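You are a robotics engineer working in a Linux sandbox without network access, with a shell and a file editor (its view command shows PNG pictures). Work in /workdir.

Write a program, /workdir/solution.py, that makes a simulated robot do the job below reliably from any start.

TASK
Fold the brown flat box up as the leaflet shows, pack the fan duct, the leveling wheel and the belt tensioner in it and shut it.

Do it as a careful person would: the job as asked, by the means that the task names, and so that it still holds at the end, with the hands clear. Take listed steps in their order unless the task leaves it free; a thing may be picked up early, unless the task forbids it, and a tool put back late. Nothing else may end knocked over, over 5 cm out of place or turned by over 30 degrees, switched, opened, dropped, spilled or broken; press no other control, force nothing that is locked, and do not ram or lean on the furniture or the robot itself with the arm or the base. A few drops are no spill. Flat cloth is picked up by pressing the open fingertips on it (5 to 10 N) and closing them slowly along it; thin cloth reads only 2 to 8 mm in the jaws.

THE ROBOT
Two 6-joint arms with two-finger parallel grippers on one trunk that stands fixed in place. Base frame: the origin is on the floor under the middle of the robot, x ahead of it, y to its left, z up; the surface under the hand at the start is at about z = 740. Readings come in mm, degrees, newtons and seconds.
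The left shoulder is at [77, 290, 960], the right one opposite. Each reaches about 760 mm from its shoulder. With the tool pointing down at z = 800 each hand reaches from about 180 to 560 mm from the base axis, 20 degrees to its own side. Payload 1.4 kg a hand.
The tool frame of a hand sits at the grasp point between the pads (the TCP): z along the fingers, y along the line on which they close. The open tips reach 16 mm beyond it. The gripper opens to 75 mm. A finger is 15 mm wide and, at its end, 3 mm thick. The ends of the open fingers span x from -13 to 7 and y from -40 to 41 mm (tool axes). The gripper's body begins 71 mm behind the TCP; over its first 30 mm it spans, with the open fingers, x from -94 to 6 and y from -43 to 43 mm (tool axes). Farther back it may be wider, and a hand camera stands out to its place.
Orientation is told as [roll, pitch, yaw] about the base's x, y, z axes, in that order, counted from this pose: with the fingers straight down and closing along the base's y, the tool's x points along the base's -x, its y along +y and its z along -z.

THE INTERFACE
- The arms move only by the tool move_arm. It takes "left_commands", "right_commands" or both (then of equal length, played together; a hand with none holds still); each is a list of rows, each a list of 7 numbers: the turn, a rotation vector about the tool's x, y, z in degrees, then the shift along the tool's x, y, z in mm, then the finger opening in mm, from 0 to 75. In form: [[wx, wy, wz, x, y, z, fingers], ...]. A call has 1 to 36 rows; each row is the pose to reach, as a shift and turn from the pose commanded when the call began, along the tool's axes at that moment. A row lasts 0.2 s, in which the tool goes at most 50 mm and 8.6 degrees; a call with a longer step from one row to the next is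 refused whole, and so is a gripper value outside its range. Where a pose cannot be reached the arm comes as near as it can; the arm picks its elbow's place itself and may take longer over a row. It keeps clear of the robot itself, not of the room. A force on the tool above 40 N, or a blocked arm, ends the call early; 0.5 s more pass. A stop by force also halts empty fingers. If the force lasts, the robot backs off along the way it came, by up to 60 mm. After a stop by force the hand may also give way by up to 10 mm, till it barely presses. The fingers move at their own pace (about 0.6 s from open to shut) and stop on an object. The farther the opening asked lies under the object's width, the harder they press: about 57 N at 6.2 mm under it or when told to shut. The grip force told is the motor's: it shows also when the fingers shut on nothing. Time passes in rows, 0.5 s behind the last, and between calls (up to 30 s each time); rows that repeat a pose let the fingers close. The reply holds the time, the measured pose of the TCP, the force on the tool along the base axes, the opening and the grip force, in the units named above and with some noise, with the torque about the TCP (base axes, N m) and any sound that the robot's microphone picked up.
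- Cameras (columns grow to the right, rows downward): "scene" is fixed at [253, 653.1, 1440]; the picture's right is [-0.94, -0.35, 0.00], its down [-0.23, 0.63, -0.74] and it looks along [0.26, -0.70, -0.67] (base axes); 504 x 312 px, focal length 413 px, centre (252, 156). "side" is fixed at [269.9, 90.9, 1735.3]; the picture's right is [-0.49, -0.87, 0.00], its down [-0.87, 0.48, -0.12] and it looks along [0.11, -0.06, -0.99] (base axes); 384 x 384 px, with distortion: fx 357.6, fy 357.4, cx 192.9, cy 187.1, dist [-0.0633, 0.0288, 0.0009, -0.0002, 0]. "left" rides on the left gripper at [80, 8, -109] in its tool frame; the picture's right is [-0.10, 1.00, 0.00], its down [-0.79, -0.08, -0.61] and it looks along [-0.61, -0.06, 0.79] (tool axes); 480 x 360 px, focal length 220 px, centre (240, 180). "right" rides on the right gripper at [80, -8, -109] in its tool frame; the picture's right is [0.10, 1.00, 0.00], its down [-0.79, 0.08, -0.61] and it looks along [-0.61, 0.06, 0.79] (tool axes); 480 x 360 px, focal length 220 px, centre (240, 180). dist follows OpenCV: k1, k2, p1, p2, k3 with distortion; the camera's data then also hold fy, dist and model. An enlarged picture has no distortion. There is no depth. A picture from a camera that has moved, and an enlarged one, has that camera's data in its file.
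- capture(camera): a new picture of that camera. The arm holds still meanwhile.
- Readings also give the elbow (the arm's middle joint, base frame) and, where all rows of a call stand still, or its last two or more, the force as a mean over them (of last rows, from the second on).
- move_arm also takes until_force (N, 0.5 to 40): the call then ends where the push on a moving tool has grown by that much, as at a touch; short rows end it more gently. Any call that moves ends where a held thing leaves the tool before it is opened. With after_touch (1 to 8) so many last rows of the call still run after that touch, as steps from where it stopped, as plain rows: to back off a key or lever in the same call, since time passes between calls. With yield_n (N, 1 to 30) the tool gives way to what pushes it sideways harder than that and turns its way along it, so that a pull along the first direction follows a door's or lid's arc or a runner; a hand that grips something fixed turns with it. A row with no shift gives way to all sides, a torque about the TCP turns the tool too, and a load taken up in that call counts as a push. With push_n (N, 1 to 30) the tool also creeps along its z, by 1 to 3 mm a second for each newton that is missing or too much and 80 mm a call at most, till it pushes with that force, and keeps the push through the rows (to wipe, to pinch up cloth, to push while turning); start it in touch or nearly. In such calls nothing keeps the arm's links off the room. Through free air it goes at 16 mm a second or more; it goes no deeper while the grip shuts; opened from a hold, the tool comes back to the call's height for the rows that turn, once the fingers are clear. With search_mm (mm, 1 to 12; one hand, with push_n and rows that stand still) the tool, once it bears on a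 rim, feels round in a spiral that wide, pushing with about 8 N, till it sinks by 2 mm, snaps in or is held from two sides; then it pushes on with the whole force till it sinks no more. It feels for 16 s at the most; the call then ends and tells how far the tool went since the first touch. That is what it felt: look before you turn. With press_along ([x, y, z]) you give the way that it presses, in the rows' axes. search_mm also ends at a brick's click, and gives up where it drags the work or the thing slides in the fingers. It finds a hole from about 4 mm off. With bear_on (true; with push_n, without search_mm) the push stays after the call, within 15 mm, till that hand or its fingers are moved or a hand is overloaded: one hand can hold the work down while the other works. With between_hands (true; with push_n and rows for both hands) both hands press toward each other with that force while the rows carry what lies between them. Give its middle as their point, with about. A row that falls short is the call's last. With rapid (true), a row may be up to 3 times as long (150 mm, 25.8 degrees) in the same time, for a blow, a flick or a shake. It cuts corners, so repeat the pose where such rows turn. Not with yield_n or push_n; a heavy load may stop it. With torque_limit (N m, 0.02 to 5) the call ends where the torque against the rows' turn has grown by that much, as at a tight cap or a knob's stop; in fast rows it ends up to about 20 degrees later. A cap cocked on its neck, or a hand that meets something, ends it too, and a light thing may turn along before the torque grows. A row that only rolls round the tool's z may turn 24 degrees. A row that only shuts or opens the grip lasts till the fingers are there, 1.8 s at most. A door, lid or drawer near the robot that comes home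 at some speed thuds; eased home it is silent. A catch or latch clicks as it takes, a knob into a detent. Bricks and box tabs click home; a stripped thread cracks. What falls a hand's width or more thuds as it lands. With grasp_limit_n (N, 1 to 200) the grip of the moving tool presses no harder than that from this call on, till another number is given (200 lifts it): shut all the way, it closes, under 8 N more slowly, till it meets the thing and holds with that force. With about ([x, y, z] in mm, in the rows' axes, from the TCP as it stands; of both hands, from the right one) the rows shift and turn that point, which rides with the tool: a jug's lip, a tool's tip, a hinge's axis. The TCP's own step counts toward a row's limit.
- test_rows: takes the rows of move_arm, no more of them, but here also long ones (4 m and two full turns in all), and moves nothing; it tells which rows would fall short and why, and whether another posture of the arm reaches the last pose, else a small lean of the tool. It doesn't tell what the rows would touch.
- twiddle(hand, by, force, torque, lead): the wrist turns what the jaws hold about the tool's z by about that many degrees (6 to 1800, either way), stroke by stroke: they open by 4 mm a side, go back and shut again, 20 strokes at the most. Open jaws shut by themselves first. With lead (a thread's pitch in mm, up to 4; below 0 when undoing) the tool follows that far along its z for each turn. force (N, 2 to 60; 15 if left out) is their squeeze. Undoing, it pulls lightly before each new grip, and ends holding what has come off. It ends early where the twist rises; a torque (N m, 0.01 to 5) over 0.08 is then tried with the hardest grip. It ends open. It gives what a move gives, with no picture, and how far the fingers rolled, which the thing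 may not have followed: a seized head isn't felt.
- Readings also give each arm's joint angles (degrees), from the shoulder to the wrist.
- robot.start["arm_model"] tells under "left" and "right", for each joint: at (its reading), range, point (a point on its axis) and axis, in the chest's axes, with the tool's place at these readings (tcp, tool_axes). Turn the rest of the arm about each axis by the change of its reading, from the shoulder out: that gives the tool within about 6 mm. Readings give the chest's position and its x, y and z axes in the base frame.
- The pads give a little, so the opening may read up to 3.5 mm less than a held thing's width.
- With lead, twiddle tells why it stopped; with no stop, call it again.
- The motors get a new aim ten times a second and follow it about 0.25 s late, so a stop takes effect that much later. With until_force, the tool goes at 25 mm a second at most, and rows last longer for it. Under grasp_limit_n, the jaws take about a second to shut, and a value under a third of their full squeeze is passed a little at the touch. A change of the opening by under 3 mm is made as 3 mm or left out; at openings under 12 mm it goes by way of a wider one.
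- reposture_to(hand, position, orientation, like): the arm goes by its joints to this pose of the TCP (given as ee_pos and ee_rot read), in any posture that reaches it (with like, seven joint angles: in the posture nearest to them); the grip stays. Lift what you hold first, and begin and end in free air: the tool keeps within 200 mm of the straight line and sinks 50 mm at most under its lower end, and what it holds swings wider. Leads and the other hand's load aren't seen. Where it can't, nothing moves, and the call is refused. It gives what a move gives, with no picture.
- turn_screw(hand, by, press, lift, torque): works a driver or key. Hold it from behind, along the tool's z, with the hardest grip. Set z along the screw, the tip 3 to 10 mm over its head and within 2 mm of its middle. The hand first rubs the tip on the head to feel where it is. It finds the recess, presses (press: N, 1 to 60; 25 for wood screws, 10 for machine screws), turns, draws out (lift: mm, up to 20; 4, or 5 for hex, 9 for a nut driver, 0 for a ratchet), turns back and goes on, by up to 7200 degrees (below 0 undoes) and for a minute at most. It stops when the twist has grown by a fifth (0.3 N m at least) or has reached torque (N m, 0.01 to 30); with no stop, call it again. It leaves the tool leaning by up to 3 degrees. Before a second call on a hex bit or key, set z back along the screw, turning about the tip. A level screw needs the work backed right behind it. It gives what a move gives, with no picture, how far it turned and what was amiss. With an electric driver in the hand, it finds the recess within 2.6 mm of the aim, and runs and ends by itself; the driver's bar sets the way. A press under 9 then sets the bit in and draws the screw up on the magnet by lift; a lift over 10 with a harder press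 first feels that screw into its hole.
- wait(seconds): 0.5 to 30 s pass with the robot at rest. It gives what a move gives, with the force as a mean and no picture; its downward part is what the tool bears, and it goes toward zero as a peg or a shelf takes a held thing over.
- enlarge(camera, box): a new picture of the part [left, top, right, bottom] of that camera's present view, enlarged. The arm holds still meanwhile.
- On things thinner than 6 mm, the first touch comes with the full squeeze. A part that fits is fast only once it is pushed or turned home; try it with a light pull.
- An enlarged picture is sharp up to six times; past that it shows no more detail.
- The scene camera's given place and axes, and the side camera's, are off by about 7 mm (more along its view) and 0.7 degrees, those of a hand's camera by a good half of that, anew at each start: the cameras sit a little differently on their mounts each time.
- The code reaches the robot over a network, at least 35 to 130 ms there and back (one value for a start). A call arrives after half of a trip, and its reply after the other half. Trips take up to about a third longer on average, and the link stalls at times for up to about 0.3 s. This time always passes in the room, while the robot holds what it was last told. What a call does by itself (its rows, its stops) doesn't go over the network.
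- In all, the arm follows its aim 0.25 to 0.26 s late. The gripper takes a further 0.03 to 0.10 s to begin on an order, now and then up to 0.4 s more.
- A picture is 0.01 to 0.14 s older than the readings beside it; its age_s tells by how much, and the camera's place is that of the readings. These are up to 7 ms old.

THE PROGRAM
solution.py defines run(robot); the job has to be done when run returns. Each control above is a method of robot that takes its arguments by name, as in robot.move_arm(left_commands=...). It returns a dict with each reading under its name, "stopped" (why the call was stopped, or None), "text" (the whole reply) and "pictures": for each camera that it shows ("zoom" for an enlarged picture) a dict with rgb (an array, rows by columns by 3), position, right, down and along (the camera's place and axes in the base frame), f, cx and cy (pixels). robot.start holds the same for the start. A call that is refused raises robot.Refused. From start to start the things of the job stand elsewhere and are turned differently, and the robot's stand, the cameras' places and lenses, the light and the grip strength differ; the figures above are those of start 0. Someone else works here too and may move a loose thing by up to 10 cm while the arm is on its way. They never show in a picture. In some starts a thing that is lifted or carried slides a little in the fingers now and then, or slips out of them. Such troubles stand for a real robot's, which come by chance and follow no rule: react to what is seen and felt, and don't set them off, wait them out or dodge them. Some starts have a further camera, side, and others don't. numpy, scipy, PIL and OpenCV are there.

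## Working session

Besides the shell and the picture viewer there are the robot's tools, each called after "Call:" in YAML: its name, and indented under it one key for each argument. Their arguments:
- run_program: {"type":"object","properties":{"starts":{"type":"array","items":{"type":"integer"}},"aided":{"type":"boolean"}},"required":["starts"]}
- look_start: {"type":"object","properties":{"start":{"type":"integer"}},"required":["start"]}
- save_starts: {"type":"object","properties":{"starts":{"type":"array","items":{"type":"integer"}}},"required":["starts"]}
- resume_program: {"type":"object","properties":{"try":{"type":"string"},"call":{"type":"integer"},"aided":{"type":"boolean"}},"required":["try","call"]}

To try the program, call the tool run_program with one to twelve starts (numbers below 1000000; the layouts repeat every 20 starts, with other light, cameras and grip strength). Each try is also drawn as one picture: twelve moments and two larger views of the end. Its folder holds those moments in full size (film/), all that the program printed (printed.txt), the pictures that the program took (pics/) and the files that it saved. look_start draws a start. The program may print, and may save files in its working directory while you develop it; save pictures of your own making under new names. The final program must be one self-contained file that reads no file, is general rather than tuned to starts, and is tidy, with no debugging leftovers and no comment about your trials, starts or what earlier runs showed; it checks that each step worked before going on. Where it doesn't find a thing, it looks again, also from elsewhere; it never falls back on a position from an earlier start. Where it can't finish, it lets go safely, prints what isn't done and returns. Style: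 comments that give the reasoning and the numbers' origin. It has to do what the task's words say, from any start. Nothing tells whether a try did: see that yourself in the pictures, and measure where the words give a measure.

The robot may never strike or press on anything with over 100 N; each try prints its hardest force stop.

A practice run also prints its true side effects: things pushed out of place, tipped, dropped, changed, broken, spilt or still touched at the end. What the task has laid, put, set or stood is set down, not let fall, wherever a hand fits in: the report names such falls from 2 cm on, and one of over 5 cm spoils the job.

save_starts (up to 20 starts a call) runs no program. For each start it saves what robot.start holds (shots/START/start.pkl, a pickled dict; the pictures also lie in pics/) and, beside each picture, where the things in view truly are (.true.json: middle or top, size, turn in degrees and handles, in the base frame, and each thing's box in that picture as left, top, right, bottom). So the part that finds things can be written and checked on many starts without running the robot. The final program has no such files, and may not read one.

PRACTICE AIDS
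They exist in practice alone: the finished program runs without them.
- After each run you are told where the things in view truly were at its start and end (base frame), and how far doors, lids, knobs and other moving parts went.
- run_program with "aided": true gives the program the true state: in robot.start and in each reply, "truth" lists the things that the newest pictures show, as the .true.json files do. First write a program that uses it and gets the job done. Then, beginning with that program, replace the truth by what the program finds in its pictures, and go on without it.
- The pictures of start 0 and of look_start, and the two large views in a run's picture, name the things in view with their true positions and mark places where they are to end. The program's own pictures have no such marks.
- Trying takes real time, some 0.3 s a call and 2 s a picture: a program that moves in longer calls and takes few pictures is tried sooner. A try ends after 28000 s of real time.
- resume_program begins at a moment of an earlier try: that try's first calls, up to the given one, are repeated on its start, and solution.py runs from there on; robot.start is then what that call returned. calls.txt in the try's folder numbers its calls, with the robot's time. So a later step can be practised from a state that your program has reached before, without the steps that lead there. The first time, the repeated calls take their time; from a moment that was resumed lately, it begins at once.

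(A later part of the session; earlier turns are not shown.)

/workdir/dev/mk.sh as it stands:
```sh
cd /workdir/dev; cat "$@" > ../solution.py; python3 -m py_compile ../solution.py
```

```bash
cd /workdir/src; wc -l *.py; cat mk.sh; cat a_geo.py b_arm.py c_box.py
```

```text
   80 a_geo.py
  142 b_arm.py
   66 c_box.py
  338 x_job.py
    8 y_run.py
   28 z_dev.py
   28 zz_main.py
  690 total
# usage: mk.sh RESUME STOP
cd /workdir/src; (cat a_geo.py b_arm.py c_box.py z_dev.py x_job.py y_run.py; echo "RESUME = $1; STOP = '$2'; QUIET = False"; cat zz_main.py) > ../solution.py; python3 -m py_compile ../solution.py
import re

import cv2
import numpy as np
from scipy.spatial.transform import Rotation

X, Y, Z = np.eye(3)
DOWN = np.diag([-1.0, 1.0, -1.0])       # the tool's axes with the fingers straight down
HANDS = ('left', 'right')
OTHER = {'left': 'right', 'right': 'left'}
TABLE = 740.0
TIP = 16.0                              # the fingertips lie this far beyond the TCP


class Trouble(Exception):
    """A step did not work and trying again did not help."""


# ---------------------------------------------------------------- geometry

def unit(v):
    v = np.asarray(v, float)
    return v / np.linalg.norm(v)


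def cos_sin(deg):
    return np.cos(np.radians(deg)), np.sin(np.radians(deg))


def turn(vector):
    """Rotation matrix of a rotation vector in degrees."""
    return cv2.Rodrigues(np.radians(np.asarray(vector, float)))[0]


def rot(axis, deg):
    return turn(unit(axis) * deg)


def turn_of(R):
    """Rotation vector, in degrees, of a rotation matrix."""
    return np.degrees(Rotation.from_matrix(R).as_rotvec())


def pose(p=(0, 0, 0), R=np.eye(3)):
    T = np.eye(4)
    T[:3, :3], T[:3, 3] = R, p
    return T


def inv(T):
    return pose(-T[:3, :3].T @ T[:3, 3], T[:3, :3].T)


def apply(T, p):
    return np.asarray(p, float) @ T[:3, :3].T + T[:3, 3]


def blend(A, B, s):
    return pose(A[:3, 3] + s * (B[:3, 3] - A[:3, 3]), A[:3, :3] @ turn(s * turn_of(A[:3, :3].T @ B[:3, :3])))


def frame(z, x):
    z = unit(z)
    x = unit(np.asarray(x, float) - z * np.dot(x, z))
    return np.column_stack([x, np.cross(z, x), z])


def on_table(x, y, yaw):
    return pose([x, y, TABLE], rot(Z, yaw))


def yaw_of(T):
    return np.degrees(np.arctan2(T[1, 0], T[0, 0]))


def leaning(toward, deg, yaw=0.0):
    """Tool axes: fingers down and turned by yaw, then the wrist tipped toward a level direction."""
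    return rot(np.cross(Z, toward), deg) @ rot(Z, yaw) @ DOWN


# ---------------------------------------------------------------- the arms

JOINTS = [0, 1, 3, 4, 5, 6]                         # the third joint never moves
STIFFNESS = np.array([75, 75, 75, 13, 12, 12.0])    # N m/rad: torque over lag of each joint


class Arm:
    """Kinematics of one arm, and the command that makes its soft joints give a wanted force."""

    def __init__(self, start, hand):
        model = start['arm_model'][hand]
        self.chest = pose(start['chest position'], np.array(start['chest axes']).T)
        self.zero = np.array(model['at'])[JOINTS]
        self.range = np.array(model['range'])[JOINTS] + [2, -2]
        self.range[2, 0] = 24       # an elbow straighter than this is not followed
        self.points = np.array(model['point'])[JOINTS]
        self.axes = np.array([unit(model['axis'][j]) for j in JOINTS])
        self.tool = pose(model['tcp'], frame(model['tool_axes'][2], model['tool_axes'][0]))

    def forward(self, q):
        """Tool pose and Jacobian (mm and rad per rad) at the joint angles q."""
        T, points, axes = self.chest, [], []
        for point, axis, angle in zip(self.points, self.axes, q - self.zero):
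            points.append(apply(T, point))
            axes.append(T[:3, :3] @ axis)
            R = turn(axis * angle)
            T = T @ pose(point - R @ point, R)
        T = T @ self.tool
        return T, np.vstack([np.cross(axes, T[:3, 3] - np.array(points)).T, np.array(axes).T])

    def solve(self, T, q):
        """Joint angles for the pose T, starting from q, and by how many mm they miss it."""
        weight = np.array([1, 1, 1, 200, 200, 200.0])
        for _ in range(60):
            now, J = self.forward(q)
            error = np.r_[T[:3, 3] - now[:3, 3], np.radians(turn_of(T[:3, :3] @ now[:3, :3].T))] * weight
            if np.linalg.norm(error) < 0.05:
                break
            J = J * weight[:, None]
            step = np.degrees(np.linalg.solve(J.T @ J + 25 * np.eye(6), J.T @ error))
            q = np.clip(q + step * min(1, 20 / np.abs(step).max()), self.range[:, 0], self.range[:, 1])
        return q, np.linalg.norm(error)

    def posture(self, T):
        """Elbow-up joint angles for the pose T, and by how many mm they miss it."""
        wrist = apply(inv(self.chest) @ T, [-44, 0, -200]) - self.points[0]
        heading = -np.degrees(np.arctan2(wrist[1], wrist[0]))
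        return min((self.solve(T, np.array([heading, 20, 88, 70, 90, roll])) for roll in (0, 80, -80)),
                   key=lambda found: round(found[1]))

    def pushing(self, T, force, q):
        """The pose to command so that the tool rests at T while its tips push with this force."""
        q, _ = self.solve(T, q)
        J = self.forward(q)[1]
        torque = J.T @ np.r_[force, np.cross(TIP * T[:3, 2], force)] / 1000
        return self.forward(q + np.degrees(torque / STIFFNESS))[0]


class Hands:
    """Moves both hands through absolute poses and keeps the last readings."""

    def __init__(self, robot):
        self.robot, self.last = robot, robot.start
        self.arm = {h: Arm(robot.start, h) for h in HANDS}
        self.command = {h: self.read(h) for h in HANDS}
        self.gap = {h: self.last[h + '_finger_gap'] for h in HANDS}

    def read(self, hand):
        roll, pitch, yaw = self.last[hand + '_ee_rot']
        return pose(self.last[hand + '_ee_pos'], rot(Z, yaw) @ rot(Y, pitch) @ rot(X, roll) @ DOWN)

    def joints(self, hand):
        return np.array(self.last[hand + '_joint angles'])[JOINTS]

    def go(self, paths, mm=30.0, deg=7.0, rest=0, card=4, **options):
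        """Play {hand: [(pose, opening), ...]} together; tells whether the hands got through."""
        rows = self.in_steps(paths, mm, deg)
        rows = self.in_steps({h: self.within_reach(h, r) for h, r in rows.items()}, 49, 8.4)
        rows = {h: r + r[-1:] * rest for h, r in rows.items()}
        for first in range(0, len(next(iter(rows.values()))), 36):
            part = {h: r[first:first + 36] for h, r in rows.items()}
            commands = {h + '_commands': [self.row(h, *row) for row in r] for h, r in part.items()}
            self.last = self.robot.move_arm(**commands, **options)
            for h, r in part.items():
                self.command[h], self.gap[h] = r[-1]
            stopped = self.last['stopped'] or ''
            short = [self.last[k] for k in self.last if 'out of reach' in k]
            if stopped or short:
                # A stop makes the measured poses the commanded ones, for both hands.
                ahead = {h: [(self.command[h], self.gap[h])] for h in HANDS}
                for h in HANDS if stopped else paths:
                    self.command[h] = self.read(h)
                if card and 'left the tool' in stopped:
                    row = first + int(re.search(r'row (\d+)', stopped).group(1)) - 1
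                    ahead.update({h: r[min(row, len(r) - 1):] for h, r in rows.items()})
                    print('  (on after:', stopped[:40], ')')
                    return self.go(ahead, mm, deg, 0, card - 1, **options)
                print('  move cut short:', stopped or short[0])
                return False
        return True

    def in_steps(self, paths, mm, deg):
        """The paths cut into rows of at most mm and deg, equally many for each hand."""
        count = max(map(len, paths.values()))
        paths = {h: [(self.command[h], self.gap[h])] + p + p[-1:] * (count - len(p)) for h, p in paths.items()}
        rows = {h: [] for h in paths}
        for i in range(count):
            steps = [inv(p[i][0]) @ p[i + 1][0] for p in paths.values()]
            n = max(int(np.ceil(max(np.linalg.norm(S[:3, 3]) / mm, np.linalg.norm(turn_of(S[:3, :3])) / deg, 0.5)))
                    for S in steps)
            for h, p in paths.items():
                (A, a), (B, b) = p[i:i + 2]
                rows[h] += [(blend(A, B, k / n), a + (b - a) * k / n) for k in range(1, n + 1)]
        return rows

    def within_reach(self, hand, rows):
        """The rows, each moved to the nearest pose that the joints allow, so that none falls short."""
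        arm, q, out = self.arm[hand], self.joints(hand), []
        worst = 0
        for T, gap in rows:
            q, miss = arm.solve(T, q)
            worst = max(worst, miss)
            out.append((arm.forward(q)[0] if miss > 0.3 else T, gap))
        if worst > 3: print('  (clamped %s by %.0f)' % (hand, worst), q.round())
        return out

    def way_to(self, hand, T, gap):
        """A free way to the pose T. It is even in the joints, so the wrist never winds the wrong way round."""
        arm, start = self.arm[hand], self.command[hand]
        first, last = arm.solve(start, self.joints(hand))[0], arm.posture(T)[0]
        path = []
        for s in np.linspace(0, 1, 7)[1:-1]:
            step = arm.forward(first + s * (last - first))[0]
            step[2, 3] = max(step[2, 3], start[2, 3] + s * (T[2, 3] - start[2, 3]))
            path.append((step, self.gap[hand] + s * (gap - self.gap[hand])))
        return path + [(T, gap)]

    def row(self, hand, T, gap):
        step = inv(self.command[hand]) @ T
        return [float(v) for v in (*turn_of(step[:3, :3]), *step[:3, 3], np.clip(gap, 0, 75))]


# ---------------------------------------------------------------- the box
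# Box frame: origin on the table under the middle of the bottom, x toward the lid, z up.
# The outlines (mm) were measured in close pictures of the flat blank.

CARD = 3.0
SPRING_BACK = 25.0      # degrees that a crease gives back when it is let go
CREASE = 1.7            # N mm that each mm of a crease's length takes to yield


def both_halves(half):
    return half + [(x, -y) for x, y in half[::-1]]


def blank():
    """name: (parent, point on the crease, direction from the crease to the free edge, outline)."""
    panels = {
        'bottom': (None, (0, 0), (1, 0), both_halves([(-66.5, 81.5), (66.5, 81.5)])),
        'front wall': ('bottom', (-66.5, 0), (-1, 0), both_halves([(-109.7, 83), (-66.5, 83)])),
        'wall top': ('front wall', (-109.7, 0), (-1, 0), both_halves([(-116.2, 79), (-109.7, 79)])),
        'inner wall': ('wall top', (-116.2, 0), (-1, 0), both_halves(
            [(-158, 28), (-160.5, 28), (-160.5, 61), (-158, 61), (-158, 77), (-116.2, 79)])),
        'back wall': ('bottom', (66.5, 0), (1, 0), both_halves([(66.5, 81.5), (110, 81.5)])),
        'lid': ('back wall', (110, 0), (1, 0), both_halves([(110, 77), (233, 77)])),
        'lid flap': ('lid', (233, 0), (1, 0), both_halves([(233, 71.5), (268, 60)])),
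    }
    for hand, s in zip(HANDS, (1, -1)):
        def mirrored(*points):
            return [(x, s * y) for x, y in points][::s]
        side = hand + ' side'
        panels[side] = ('bottom', (0, s * 81.5), (0, s), mirrored((-63, 81.5), (-63, 125), (63.3, 125), (63.3, 81.5)))
        panels[hand + ' front ear'] = (side, (-63, s * 104), (-1, 0), mirrored(
            (-119.5, 85), (-119.5, 113), (-101.5, 123), (-63, 123), (-63, 85)))
        panels[hand + ' back ear'] = (side, (63.3, s * 104), (1, 0), mirrored(
            (63.3, 85), (63.3, 123), (95, 123), (114, 112), (114, 85)))
        panels[hand + ' lid wing'] = ('lid', (171.5, s * 77), (0, s), mirrored(
            (117, 77), (124, 92), (138, 104), (156, 111.5), (213.5, 111.5), (226, 77)))
    return panels


PANELS = blank()
CREASES = [name for name in PANELS if name != 'bottom']


def crease_frame(name):
    """In the flat blank: origin on the crease, x toward the free edge, z out of the inner face."""
    _, point, out, _ = PANELS[name]
    return pose([*point, CARD / 2], frame(Z, [*out, 0]))


CREASE_FRAME = {name: crease_frame(name) for name in PANELS}


def folded(angles):
    """For each panel, the motion from its place in the flat blank to its place at these angles."""
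    motion = {'bottom': np.eye(4)}
    for name in CREASES:
        C = CREASE_FRAME[name]
        motion[name] = motion[PANELS[name][0]] @ C @ pose(R=turn(-Y * angles.get(name, 0.0))) @ inv(C)
    return motion


def panel_frame(name, angles):
    """The crease frame of a panel, carried along to where the panel stands at these angles."""
    return folded(angles)[name] @ CREASE_FRAME[name]
```

```bash
cd /workdir/src; cat x_job.py
```

```text
SIDE = {'left': 1, 'right': -1}
HOLD = 24.0
class Job:
    def __init__(self, robot):
        self.robot, self.hands = robot, Hands(robot)
        self.box, self.angles = robot.box, {}

    def look(self, pics=HANDS):
        r = self.robot
        for h in pics: r.capture(camera=h)
        c = r.start['pictures']['scene']; d = apply(self.box, [40, 0, 30]) - c['position']
        u = c['cx'] + c['f'] * (d @ c['right']) / (d @ c['along']); v = c['cy'] + c['f'] * (d @ c['down']) / (d @ c['along'])
        u = np.clip(u, 130, 374); v = np.clip(v, 81, 231)
        r.enlarge(camera='scene', box=[int(u - 130), int(v - 80), int(u + 130), int(v + 80)])
        self.box, self.angles = r.box, dict(r.angles)
    def rep(self, tag, h=None, finger=0):
        o = ''
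        if h: o = '%s%s' % (self.tip(h, finger).round().astype(int), (-self.box[:3, :3].T @ self.hands.last[h + '_force']).round().astype(int))
        print(tag, '#%d' % self.robot.n, o, self.robot.short())
    def tip(self, hand, finger=0):
        return apply(inv(self.box) @ self.hands.read(hand), [0, finger * self.hands.last[hand + '_finger_gap'] / 2, TIP])
    def aim(self, hand, tip, R, force=(0, 0, 0), gap=0.0, finger=0):
        T = self.box @ pose(np.asarray(tip, float) - R @ [0, finger * gap / 2, TIP], R)
        return self.hands.arm[hand].pushing(T, self.box[:3, :3] @ force, self.hands.joints(hand)), gap
    def go(self, paths, **k):
        if not self.hands.go(paths, **k): raise Trouble('cut')
    def steer(self, hand, points, trim, gain=0.8, **k):
        # points: (tip, R, force, gap, finger); trim is updated in place
        self.go({hand: [self.aim(hand, np.add(p[0], trim), *p[1:]) for p in points]}, **{'mm': 10, **k})
        last = points[-1]
        e = np.array(last[0]) - self.tip(hand, last[4] if len(last) > 4 else 0)
        trim += gain * e
        trim *= min(1, 30 / max(np.linalg.norm(trim), 1e-6))
        return e
    def need(self, name, lo):
        if self.robot.angles[name] < lo: raise Trouble(name)
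    def travel(self, **goals):
        self.go({h: self.hands.way_to(h, *g) for h, g in goals.items()}, mm=45, deg=8)
    def park(self, hand):
        return pose([330, 330 if hand == 'left' else -170, 950], DOWN), 30.0
    def carry(self, goal):
        a = self.angles['left side']
        P = panel_frame('left side', self.angles)
        R = leaning(Y, 90 - a)
        p = apply(P, [24, 0, 0])
        A = lambda dz, g: self.aim('left', p - R[:, 2] * dz, R, gap=g)
        self.travel(right=self.park('right'), left=A(55, 40))
        self.go({'left': [A(0, 40), A(0, 0)]}, rest=2); self.rep('grip', 'left')
        start = self.box; path = []
        for s in np.linspace(0, 1, 8)[1:]:
            self.box = blend(start, goal, s); path.append(A(0, 0))
        self.go({'left': path}, mm=20, deg=6); self.rep('carried', 'left')
        self.go({'left': [A(0, 30)] * 2 + [A(70, 30)]}); self.look(); self.rep('free')

    def swing(self, crease, angles, panel, r, off, moment, inward=0.0, along=0.0):
        p = apply(panel_frame(panel, angles), [r, along, -off])
        C = panel_frame(crease, angles); axis = -C[:3, 1]
        radius = p - C[:3, 3]; radius -= axis * (radius @ axis)
        return p, moment * np.cross(axis, radius) / (radius @ radius) - inward * unit(radius)

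    def drag(self, goal, yaw=0):
        R = leaning(Y, 0, yaw)
        A = lambda z, F=(0, 0, 0): self.aim('left', [0, 0, z], R, F, 75)
        self.go({'left': [A(80), A(8), A(3, [0, 0, -15])]})
        start = self.box; path = []
        for s in np.linspace(0, 1, 6)[1:]:
            self.box = blend(start, goal, s); path.append(A(3, [0, 0, -15]))
        self.go({'left': path}, mm=15, deg=5)
        self.go({'left': [A(3), A(80)]}); self.look(()); self.rep('drag')

    def lever(self, hand, top):
        s, other = SIDE[hand], OTHER[hand]
        H = lambda z, F=0, back=0: self.aim(other, [0, -s * 96, z], leaning(-s * Y, 25), [0, s * back, -F])
        W = lambda y, z, F=(0, 0, 0): self.aim(hand, [0, s * y, z], leaning(s * Y, 12), np.multiply(F, [1, s, 1]), 50, s)
        self.go({other: [H(70)], hand: [W(140, 70)]})
        self.go({other: self.land(H, HOLD), hand: [W(138, 14), W(138, 7), W(138, 0, [0, 0, -4])]})
        N = 12
        def arc(a, N=N):
            c, n = cos_sin(a); ft = min(0.12 * a, 2) + 1
            return W(-86 + 206 * c, 3 + 206 * n, [0, -N * c - ft * n, -N * n + ft * c])
        self.go({other: [H(3, HOLD), H(3, HOLD, 4)], hand: [W(124, 0, [0, -4, -4]), W(120, 0, [0, -N, -4])]}, mm=12)
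        self.go({hand: [arc(a) for a in np.linspace(0, top, 10)]}, mm=12); self.robot.wait(seconds=3); self.rep('lever', hand, s)
        self.go({hand: [arc(a) for a in np.linspace(top, 20, 4)] + [arc(12, 3), W(140, 55)]}, mm=25)
        self.go({other: [H(8), H(70)]}); self.look(); self.rep('free')

    def holder(self, hand, xy, toward, yaw, lean=25):
        return lambda z, F=0, push=(0, 0, 0): self.aim(hand, [*xy, z], leaning(toward, lean, yaw), np.array(push, float) - F * Z)

    def bearing(self, crease, angles, panel, edge, r, R, moment):
        P = panel_frame(panel, angles)
        out, _, inward = -R[:, 2] @ P[:3, :3]
        slope = np.clip(inward / max(out, 0.1) + 0.17, 0, 1)
        contact = np.interp(slope, [0, 0.2], [r, edge])
        F = self.swing(crease, angles, panel, contact, 0, moment)[1]
        F -= P[:3, 0] * np.linalg.norm(F) * slope * 0.6
        tip = apply(P, [r, 0, -4 - (edge - r) * slope])
        tip[2] = max(tip[2], 10)
        return tip, R, F

    def side_up(self, hand):
        s, other, name = SIDE[hand], OTHER[hand], hand + ' side'
        H = self.holder(other, [0, -s * 15], -s * Y, 0)
        R = leaning(s * Y, 33)
        W = lambda y, z: self.aim(hand, [0, s * y, z], R)
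        a0 = self.angles[name]
        def arc(a):
            k = np.clip((a - a0) / 14, 0, 1)
            return self.bearing(name, {name: a}, name, 43.5, np.interp(a, [100, 135], [27, 31]), leaning(s * Y, np.interp(a, [45, 80, 105, 140], [33, 14, 12, 30])), k * np.interp(a, [35, 60, 75, 90], [150, 250, 250, 175]))
        self.go({other: [H(70)], hand: [W(140, 70)]})
        self.go({other: self.land(H, HOLD) + [H(3, HOLD, [0, 3 * s, 0])], hand: [W(138, 24)] * 4 + [W(135, 10), W(125, 10), W(114, 10)]}); self.rep('under', hand)
        trim = np.zeros(3)
        for A in ((a0 + 8, 40, 55, 65, 75), (90, 105, 118), (133, 148), (156,)):
            e = self.steer(hand, [arc(a) for a in A], trim, np.array([0, 0.4 * (A[-1] > 80), 0.8])); self.rep('%d %s %s' % (A[-1], e.round(), trim.round()), hand)
        self.robot.wait(seconds=3)
        self.go({hand: [W(70, 30), W(90, 40), W(115, 45), W(115, 70)], other: [H(3, HOLD)] * 4}, mm=25)
        self.go({other: [H(8), H(70)]}); self.look(); self.rep('free'); self.need(name, 70)

    def land(self, H, F):
        return [H(14), H(8), H(4, F / 4), H(3, F / 2), H(3, F * 0.8), H(3, F)]

    def ears_in(self, hand, end):
        s, other = SIDE[hand], OTHER[hand]      # the left hand works at the back (+x), the right at the front
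        H = self.holder(other, [-48, 15], -X, -90, 32) if s > 0 else self.holder(other, [25, 25], X, -90)
        depth = np.linspace(0, 26, 5)
        shape = np.array([[x, y * (2.3 + 0.17 * d), -d] for d in depth for x in (7, -5 - 1.1 * d) for y in (1, -1)])
        for which in HANDS[::-1]:
            name = '%s %s ear' % (which, end)
            def arc(a, load=1.0, clear=0):
                angles = {**self.angles, name: a}
                inward = panel_frame(name, angles)[:3, 2]
                toward = (s * X * (10 if s > 0 else 22) - 12 * inward) * [1, 1, 0]
                R = leaning(toward, np.linalg.norm(toward), 0 if s > 0 else SIDE[which] * min(a, 75))
                p, F = self.swing(name, angles, name, 34, 1.5 + clear, 55 * load * min(a / 30, 1))
                finger = shape @ R.T
                weight = np.exp(finger @ inward / 2.0)
                tip = p - (weight @ finger / weight.sum()) * [1, 1, 0]
                tip[2] = p[2] - 5
                return tip, R, F
            p0, R, _ = arc(0, 0, 12)
            if which == 'right':
                self.travel(**{other: H(70), hand: self.aim(hand, [*p0[:2], 75], R)})
                self.go({other: self.land(H, 14)})
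            else: self.travel(**{hand: self.aim(hand, [*p0[:2], 75], R)})
            self.go({hand: [self.aim(hand, p0, R)]})
            trim = np.zeros(3)
            for A in ((0, 20, 40, 60), (80, 100, 120), (137, 152)):
                e = self.steer(hand, [arc(a) for a in A], trim, 0.6, mm=14); self.rep('%d %s' % (A[-1], e.round()), hand)
            self.robot.wait(seconds=2.5)
            self.look((hand,)); self.rep('held')
            p1, R, _ = arc(140, 0, 10)
            self.go({hand: [self.aim(hand, p1, R), self.aim(hand, [*p1[:2], 75], R)]}, mm=25)
        self.go({other: [H(8), H(70)]}); self.look(); self.rep('free')

    def front_lift(self):
        H = self.holder('left', [25, 25], X, -90)
        R = leaning(-X, 12, -90)
        W = lambda p, F=(0, 0, 0): self.aim('right', p, R, F, 50, -1)
        self.travel(left=H(70), right=W([-175, 0, 70]))
        self.go({'left': self.land(H, HOLD), 'right': [W([-173, 0, 14]), W([-173, 0, 7]), W([-173, 0, 0], [0, 0, -4])]})
        N = 14
        self.go({'left': [H(3, HOLD), H(3, HOLD, [-5, 0, 0])], 'right': [W([-158, 0, 0], [4, 0, -4]), W([-153, 0, 0], [N, 0, -4])]}, mm=12); self.rep('push', 'right', -1)
        def arc(a, N=N):
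            b = 0.7 * min(a, 14)
            p, F = self.swing('front wall', {'front wall': a, 'wall top': b, 'inner wall': b}, 'inner wall', 38, 0, 280 * min(a / 14, 1) + 90, N)
            return W(p + [0, 0, 1.5], F)
        for A in ((0, 5, 10), (15, 20), (25, 30), (35, 40)):
            self.go({'right': [arc(a) for a in A]}, mm=8); self.rep(A[-1], 'right', -1)
        self.robot.wait(seconds=2)
        self.go({'right': [arc(30, 8), W([-160, 0, 45]), W([-178, 0, 50])]}, mm=20); self.look(); self.rep('off')

    def front_over(self):
        H = self.holder('left', [25, 25], X, -90)
        R = leaning(-X, 33, -90)
        W = lambda p, F=(0, 0, 0), R=R, g=0: self.aim('right', p, R, F, g, 1)
        a0 = self.angles['front wall']
        self.go({'right': [W([-178, 0, 50]), W([-178, 0, 50]), W([-172, 0, 10]), W([-148, 0, 10])], 'left': [H(3, HOLD, [-3, 0, 0])]}); self.rep('under', 'right', 1)
        def arc(a):
            k = np.clip((a - a0) / 14, 0, 1)
            return *self.bearing('front wall', {'front wall': a, 'wall top': 8 * k, 'inner wall': 8 * k}, 'inner wall', 42, 26, leaning(-X, np.interp(a, [30, 70], [33, 20]), -90), 230 * k), 0, 1
        trim = np.zeros(3)
        for A in ((a0 + 6, 30), (45, 60), (75, 88)):
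            e = self.steer('right', [arc(a) for a in A], trim); self.rep('%d %s' % (A[-1], e.round()), 'right', 1)
        self.need('front wall', 65)
        def over(T, g, lean):
            P = panel_frame('inner wall', {'front wall': 90, 'wall top': T / 2, 'inner wall': T / 2})
            F = P[:3, 2] * 8 * min(T / 28, 1); F[0] = max(F[0], 0)
            return apply(P, [28, 0, -2.5]), leaning(-X, lean, -90), F, g, 1
        for seq in (((25, 0, 20), (40, 10, 20)), ((55, 25, 20), (70, 45, 18)), ((85, 58, 16), (100, 58, 14)), ((110, 45, 12), (120, 36, 8))):
            e = self.steer('right', [over(*v) for v in seq], trim, mm=8, deg=3, rest=1); self.rep('%d %s g%d' % (seq[-1][0], e.round(), self.hands.last['right_finger_gap']), 'right', 1)
        y = trim[1]
        for x, z, g, lean, F in ((-36, 25, 31, 4, 8), (-36, 13, 31, 2, 4), (-58, 13, 0, 2, 0)):
            tip = [x, y, z] if g else [-63, y, z]
            self.go({'right': [self.aim('right', tip, leaning(-X, lean, -90), [0, 0, -F], g, 1)]}, mm=6, deg=3, rest=2); self.rep('x%d g%d' % (x, self.hands.last['right_finger_gap']), 'right', 1)
        R = leaning(-X, 2, -90)
        for lim, z, F in ((25, 13, 4), (12, 10, 8), (8, 6, 10), (8, 4, 12)):
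            self.go({'right': [self.aim('right', [-63, y, z], R, [0, 0, -F])]}, mm=6, rest=3, grasp_limit_n=lim); self.rep('lim %d g%.1f f%.0f' % (lim, self.hands.last['right_finger_gap'], self.hands.last['right_grip_force']), 'right', 1)
        self.go({'right': [self.aim('right', [-63, y, 8], R, gap=20)]}, rest=2, grasp_limit_n=200); self.rep('open')
        self.go({'right': [self.aim('right', [-63, 0, 15], R, gap=30), self.aim('right', [-63, 0, 80], R, gap=30)], 'left': [H(3, HOLD), H(3, HOLD)]}, mm=15)
        self.go({'left': [H(8), H(70)]}); self.look(); self.rep('free'); self.need('front wall', 85)

    def seat(self):
        R = leaning(Y, 0, -180)
        R = leaning(-X, 5, 0)
        W = lambda z, F=0: self.aim('right', [-62, 0, z], R, [0, 0, -F], 75)
        self.travel(left=self.park('left'), right=W(90))
        self.go({'right': [W(56), W(50)]}, rest=1); self.rep('over', 'right')
        for F in (8, 16, 26):
            self.go({'right': [W(46, F - 4), W(46, F)]}, rest=2); self.robot.capture(camera='right'); self.rep(F, 'right')
        self.go({'right': [W(52), W(100)]}); self.look(); self.rep('free')

    def tip_back(self):
        R = leaning(Y, 15, -90)
        G = lambda dz=0: pose(np.array([-63.2, 0, 22]) - R @ [0, 0, TIP + dz], R)
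        self.travel(right=self.park('right'), left=(self.box @ G(60), 40))
        self.go({'left': [(self.box @ G(), 40), (self.box @ G(), 0)]}, rest=2); self.rep('grip', 'left')
        start, goal = self.box, on_table(350, 140, 90)
        self.go({'left': [(blend(start, goal, s) @ G(), 0) for s in np.linspace(0, 1, 5)[1:]]}, mm=20); self.box = goal
        B = lambda a: (pose([0, 0, -3 * min(a / 20, 1)]) @ goal @ inv(folded({'back wall': a})['back wall']) @ G(), 0)
        for A in ((10, 20, 30, 40, 50, 60, 70, 78), (84,)):
            ok = self.hands.go({'left': [B(a) for a in A]}, mm=25, deg=7, rest=1)
            if not ok: break
        self.robot.wait(seconds=4)
        self.go({'left': [B(a) for a in range(70, -1, -10)]}, mm=25, deg=7); self.robot.capture(camera='scene'); self.rep('back')
        self.go({'left': [(goal @ G(), 40)] * 2 + [(goal @ G(70), 40)]}); self.look(); self.rep('free')

    def over_to(self, hand, T, gap, height=190):
        up = lambda P: pose([*P[:2, 3], max(P[2, 3], TABLE + height)], P[:3, :3])
        self.go({hand: [(up(self.hands.command[hand]), self.hands.gap[hand])]}, mm=45)
        way = self.hands.way_to(hand, T, gap)
        self.go({hand: [(up(P), g) for P, g in way[:-1]] + way[-1:]}, mm=45, deg=8)


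    def on(self, hand, name, tip, toward, flip):
        w = unit([*toward, 0])
        def P(angles={}, back=0, gap=0):
            M = folded({**self.angles, **angles})[name]
            return self.box @ M @ pose(np.array([*tip, CARD / 2]) + w * (TIP + back), frame(-w, flip * np.cross(Z, w))), gap
        return P

    def ramp(self, P, a, b, n, **k):
        return [P({key: a[key] + (b[key] - a[key]) * s for key in b}, **k) for s in np.linspace(0, 1, n + 1)[1:]]

    def take(self, hand, P, height=170):
        self.over_to(hand, *P(back=50, gap=45), height); self.look((hand,))
        self.go({hand: [P(gap=45), P()]}, mm=25, rest=2); self.rep('grip')

    def leave(self, hand, P):
        self.go({hand: [P(gap=28)] * 2 + [P(back=55, gap=28)]}, mm=25); self.look((hand,)); self.rep('free')

    def slide(self, hand, P, *goals):
        path = []
        for goal in goals:
            start = self.box
            for s in np.linspace(0, 1, 5)[1:]:
                self.box = blend(start, goal, s); path.append(P())
        self.go({hand: path}, mm=25, deg=7)

    def wall_grip(self):
        R = leaning(Y, 0, -180)
        return lambda back=0, gap=0: (self.box @ pose([-20, -81.5, 20 + TIP + back], R), gap)

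    def wing(self, hand):
        G = self.wall_grip()
        if hand == 'left':
            self.take('left', G, 120)
            self.slide('left', G, on_table(450, 230, 150), on_table(450, 250, 200), on_table(420, 260, 242))
        else:
            self.slide('left', G, on_table(455, 250, 266))
        self.look(()); self.rep('slid')
        s, name = SIDE[hand], hand + ' lid wing'
        P = self.on('right', name, (203, s * 103), (0.966, s * 0.26), -s)
        self.take('right', P, 200)
        peak = {name: 165, 'back wall': 41}; rest = {name: 92, 'back wall': 39}
        self.angles.setdefault(name, 0)
        self.go({'right': self.ramp(P, self.angles, peak, 10)}, rest=1)
        self.look(('right',)); self.rep('peak'); print(self.hands.last['right_ft_torque']); self.robot.wait(seconds=4)
        self.go({'right': self.ramp(P, peak, rest, 4)}); self.angles.update(rest)
        self.leave('right', P)

    def home(self):
        G = self.wall_grip()
        self.over_to('right', *self.park('right'), 200)
        self.slide('left', G, on_table(450, 250, 200), on_table(450, 230, 150), on_table(370, 150, 108))
        self.leave('left', G)

    def flap(self):
        H = self.holder('right', [-15, 10], [-1, 0.3, 0], -90, 28)
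        P = self.on('left', 'lid flap', (248, 0), (1, 0), 1)
        self.angles.setdefault('lid flap', 0); self.angles.setdefault('lid', 0)
        self.take('left', P, 200)
        self.over_to('right', *H(70), 110); self.go({'right': self.land(H, 16)})
        peak = {'back wall': 16, 'lid': 0, 'lid flap': 120}; rest = {'back wall': 33, 'lid': 0, 'lid flap': 65}
        self.go({'left': self.ramp(P, self.angles, peak, 10)}, rest=1)
        self.look(); self.rep('peak', 'left'); self.robot.wait(seconds=3)
        self.go({'left': self.ramp(P, peak, rest, 5)}); self.angles.update(rest)
        self.leave('left', P)

    def fork(self):
        H = self.holder('right', [-15, 10], [-1, 0.3, 0], -90, 28)
        self.go({'right': [H(8), H(70)]}); self.over_to('right', *self.park('right'), 120)
        self.look()

    def shut(self):
        g = 55
        def heel(x, z, lean, F=0):
            R = leaning(-X, lean, 180)
            return np.array([x, 0, z]) + 5 * R[:, 0], R, [0, 0, -F], g
        H = lambda *a: self.aim('right', *heel(*a))
        self.over_to('right', *H(-105, 75, 36), 110)
        trim = np.zeros(3)
        e = self.steer('right', [heel(-96, 29, 36)], trim); self.rep('front %s' % e.round(), 'right')
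        e = self.steer('right', [heel(-73, 29, 36)], trim, 0.0); self.look(('right',)); self.rep('pushed %s' % e.round(), 'right')
        x = self.tip('right')[0] + trim[0] + 5.7 + 4
        self.go({'right': [H(x - 20, 31, 36), H(x - 20, 55, 36), H(x, 55, 36), H(x, 48, 36), H(x, 45, 36, 4), H(x, 45, 36, 10), H(x, 45, 36, 16)]}, rest=1); self.look(('right',)); self.rep('pressed', 'right')
        b0, l0, f0 = self.angles['back wall'], self.angles['lid'], self.angles['lid flap']
        R = leaning(X, 8, -90)
        def corner(b, l, back=0, f=2, up=0):
            p = apply(panel_frame('lid', {'back wall': b, 'lid': l}), [123, 0, 0])
            return self.aim('left', p + [7 + back, 0, -22 + up], R, [-f, 0, 0])
        def face(b, l, f, r, lean):
            P = panel_frame('lid', {'back wall': b, 'lid': l})
            return apply(P, [r, 0, -2]), leaning(X, lean, -90), f * P[:3, 2]
        L = lambda *a: self.aim('left', *face(*a))
        self.over_to('left', *corner(b0, l0, 18, 0, 60), 190)
        self.go({'left': [corner(b0, l0, 18, 0), corner(b0, l0, 0, 0)] + [corner(b0 + (75 - b0) * s, l0 + (12 - l0) * s) for s in np.linspace(0, 1, 6)[1:]]}, mm=20); self.look(()); self.rep('90', 'left'); self.rep('', 'right')
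        r = 65
        self.go({'left': [L(85, 20, 2, 105, 15), L(90, 30, 2, 90, 25), L(90, 45, 2.5, 75, 42), L(90, 64, 3, r, 57)]}, mm=15); self.look(('right',)); self.rep(154, 'left')
        for lean in (24, 10):
            self.go({'right': [H(x, 45, a, 16) for a in (lean + 7, lean)], 'left': [L(90, 64, 3, r, 57)]}, deg=3, rest=1); self.look(('right',)); self.rep('lean %d' % lean, 'right')
        for P in ((90, 74, 5), (90, 82, 8)):
            self.go({'left': [L(*P, r, 57)]}, mm=4, rest=1); self.look(('right',)); self.rep(P, 'left')
        self.go({'right': [H(x, 45, 10, 8), H(x, 46, 12), H(x - 10, 52, 18), H(x - 40, 70, 30)]}, mm=10); self.look(('right',)); self.rep('holder off', 'left')
        if self.angles['lid flap'] < 75 or self.angles['lid'] < 76: raise Trouble('flap')
        for P in ((90, 88, 8), (90, 92, 14)):
            self.go({'left': [L(*P, r, 57)]}, mm=3, rest=2); self.look(('right',)); self.rep(P, 'left')
        self.robot.wait(seconds=3)
        self.go({'left': [L(90, 92, 7, r, 57)] + [L(90, l, 0, r, 57) for l in (92, 84, 72, 50)]}, mm=4); self.look(); self.rep('free')
        for _ in range(2): self.robot.wait(seconds=15); self.look(('right',)); self.rep('later')
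```

```bash
cd /workdir/src; cat y_run.py z_dev.py zz_main.py; ls /workdir/dev /workdir/runs
```

```text
def stages(j):
    return [('drag', lambda: j.drag(on_table(340, 158, -3))), ('leverR', lambda: j.lever('right', 47)), ('leverL', lambda: j.lever('left', 50)),
        ('sideL', lambda: j.side_up('left')), ('sideR', lambda: j.side_up('right')),
        ('turn', lambda: j.carry(on_table(335, 170, 80))),
        ('earsB', lambda: j.ears_in('left', 'back')), ('earsF', lambda: j.ears_in('right', 'front')),
        ('flift', j.front_lift), ('fover', j.front_over),
        ('seat', j.seat), ('tip', j.tip_back),
        ('wingL', lambda: j.wing('left')), ('wingR', lambda: j.wing('right')), ('home', j.home), ('flap', j.flap), ('fork', j.fork), ('shut', j.shut), ('end', lambda: None)]
import pickle, os
np.set_printoptions(precision=1, suppress=True, linewidth=200)
SHORT={'left side':'LS','right side':'RS','front wall':'FW','wall top':'WT','inner wall':'IW','back wall':'BW','lid':'LID','lid flap':'LF','left front ear':'LFE','right front ear':'RFE','left back ear':'LBE','right back ear':'RBE','left lid wing':'LW','right lid wing':'RW'}
class Spy:
    """dev only: counts calls, logs everything, keeps the truth"""
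    def __init__(s, robot):
        s.r, s.start, s.Refused = robot, robot.start, robot.Refused
        s.n, s.log, s.angles, s.box, s.things = 0, [], {}, None, {}
        s.note(robot.start); s.last = robot.start
    def note(s, r):
        s.fresh = []
        for t in r.get('truth') or []:
            s.things[t['name']] = t
            if 'now' in t: s.angles[t['name'][15:]] = t['now']; s.fresh.append(t['name'][15:])
            if t['name'] == 'brown flat box': s.box = on_table(*t['centre'][:2], t['yaw'] + 90); s.tilt = t['tilt']
    def __getattr__(s, k):
        f = getattr(s.r, k)
        def call(**kw):
            r = f(**kw); s.n += 1; s.note(r)
            if 'left_ee_pos' in r: s.last = r
            s.log.append(dict(n=s.n, call=k, kw=kw, reply=r, last={a: b for a, b in s.last.items() if a not in ('pictures', 'truth', 'text')}))
            for key in r:
                if any(w in key for w in ('sound', 'hear', 'micro', 'left the', 'slip')): print('  ~', s.n, key, r[key])
            return r
        return call
    def short(s):
        if s.box is None: return ''
        return 'box %d %d %d t%d ' % (*s.box[:2, 3], yaw_of(s.box), s.tilt) + ' '.join('%s %.0f' % (SHORT[k], s.angles[k]) for k in SHORT if k in s.fresh and abs(s.angles[k]) > 2.5 and not (s.angles.get('wall top', 0) > 82 and s.angles.get('inner wall', 0) > 85 and SHORT[k] in 'LS RS FW WT IW LFE RFE LBE RBE'.split()))
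def run(robot):
    ck = None
    if RESUME:
        ck = pickle.load(open('/workdir/runs/%s/ck_%s.pkl' % RESUME, 'rb'))
        st = dict(ck['start']); st.update({k: v for k, v in robot.start.items() if k != 'pictures'})
        class R:
            def __getattr__(s, k): return st if k == 'start' else getattr(robot, k)
        spy = Spy(R()); spy.n = ck['n']; spy.angles = ck['angles']; spy.box = ck['box']; spy.tilt = 0
    else: spy = Spy(robot)
    j = Job(spy)
    if ck:
        j.hands.command, j.hands.gap, j.hands.last = ck['command'], ck['gap'], ck['last']
        for k, v in ck['job'].items(): setattr(j, k, v)
    on = not RESUME
    try:
        for name, f in stages(j):
            if RESUME and name == RESUME[1]: on = True
            if not on: continue
            pickle.dump(dict(start=spy.start, n=spy.n, angles=spy.angles, box=spy.box, command=j.hands.command, gap=j.hands.gap, last=j.hands.last,
                job={k: v for k, v in vars(j).items() if k not in ('robot', 'hands', 'eyes')}), open('ck_%s.pkl' % name, 'wb'))
            print('==', name, 'call', spy.n, 't', j.hands.last['time_s'])
            f()
            if name == STOP: break
    except Trouble as e:
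        print('TROUBLE', e, spy.short())
    finally:
        pickle.dump(spy.log, open('log.pkl', 'wb'))
        print('.' * 3000 if QUIET else '')
/workdir/dev:
bot0.py
d1.py
d2.py
e1.py
e2.py
e3.py
e4.py
ex0.py
fake.py
g1.py
g2.py
lag.py
lay.py
lib0.py
mk.sh
plan.py
q.py
s1.py
s2.py
s3.py
s4.py
s5.py
s6.py
s7.py
s8.py
top.py
x_job_48.py
x_job_old43.py

/workdir/runs:
002_start0
003_start0
004_start0
005_start0
006_start0
007_start0
008_start0
009_start0
010_start0
011_start0
012_start0
013_start0
014_start0
015_start0
016_start0
017_start0
018_start0
019_start0
020_start0
021_start0
022_start0
023_start0
024_start0
025_start0
026_start0
027_start0
028_start0
029_start0
030_start0
031_start0
032_start0
033_start0
034_start0
035_start0
036_start0
037_start0
038_start0
039_start0
040_start0
041_start0
042_start0
043_start0
044_start0
045_start0
046_start0
047_start0
048_start0
```

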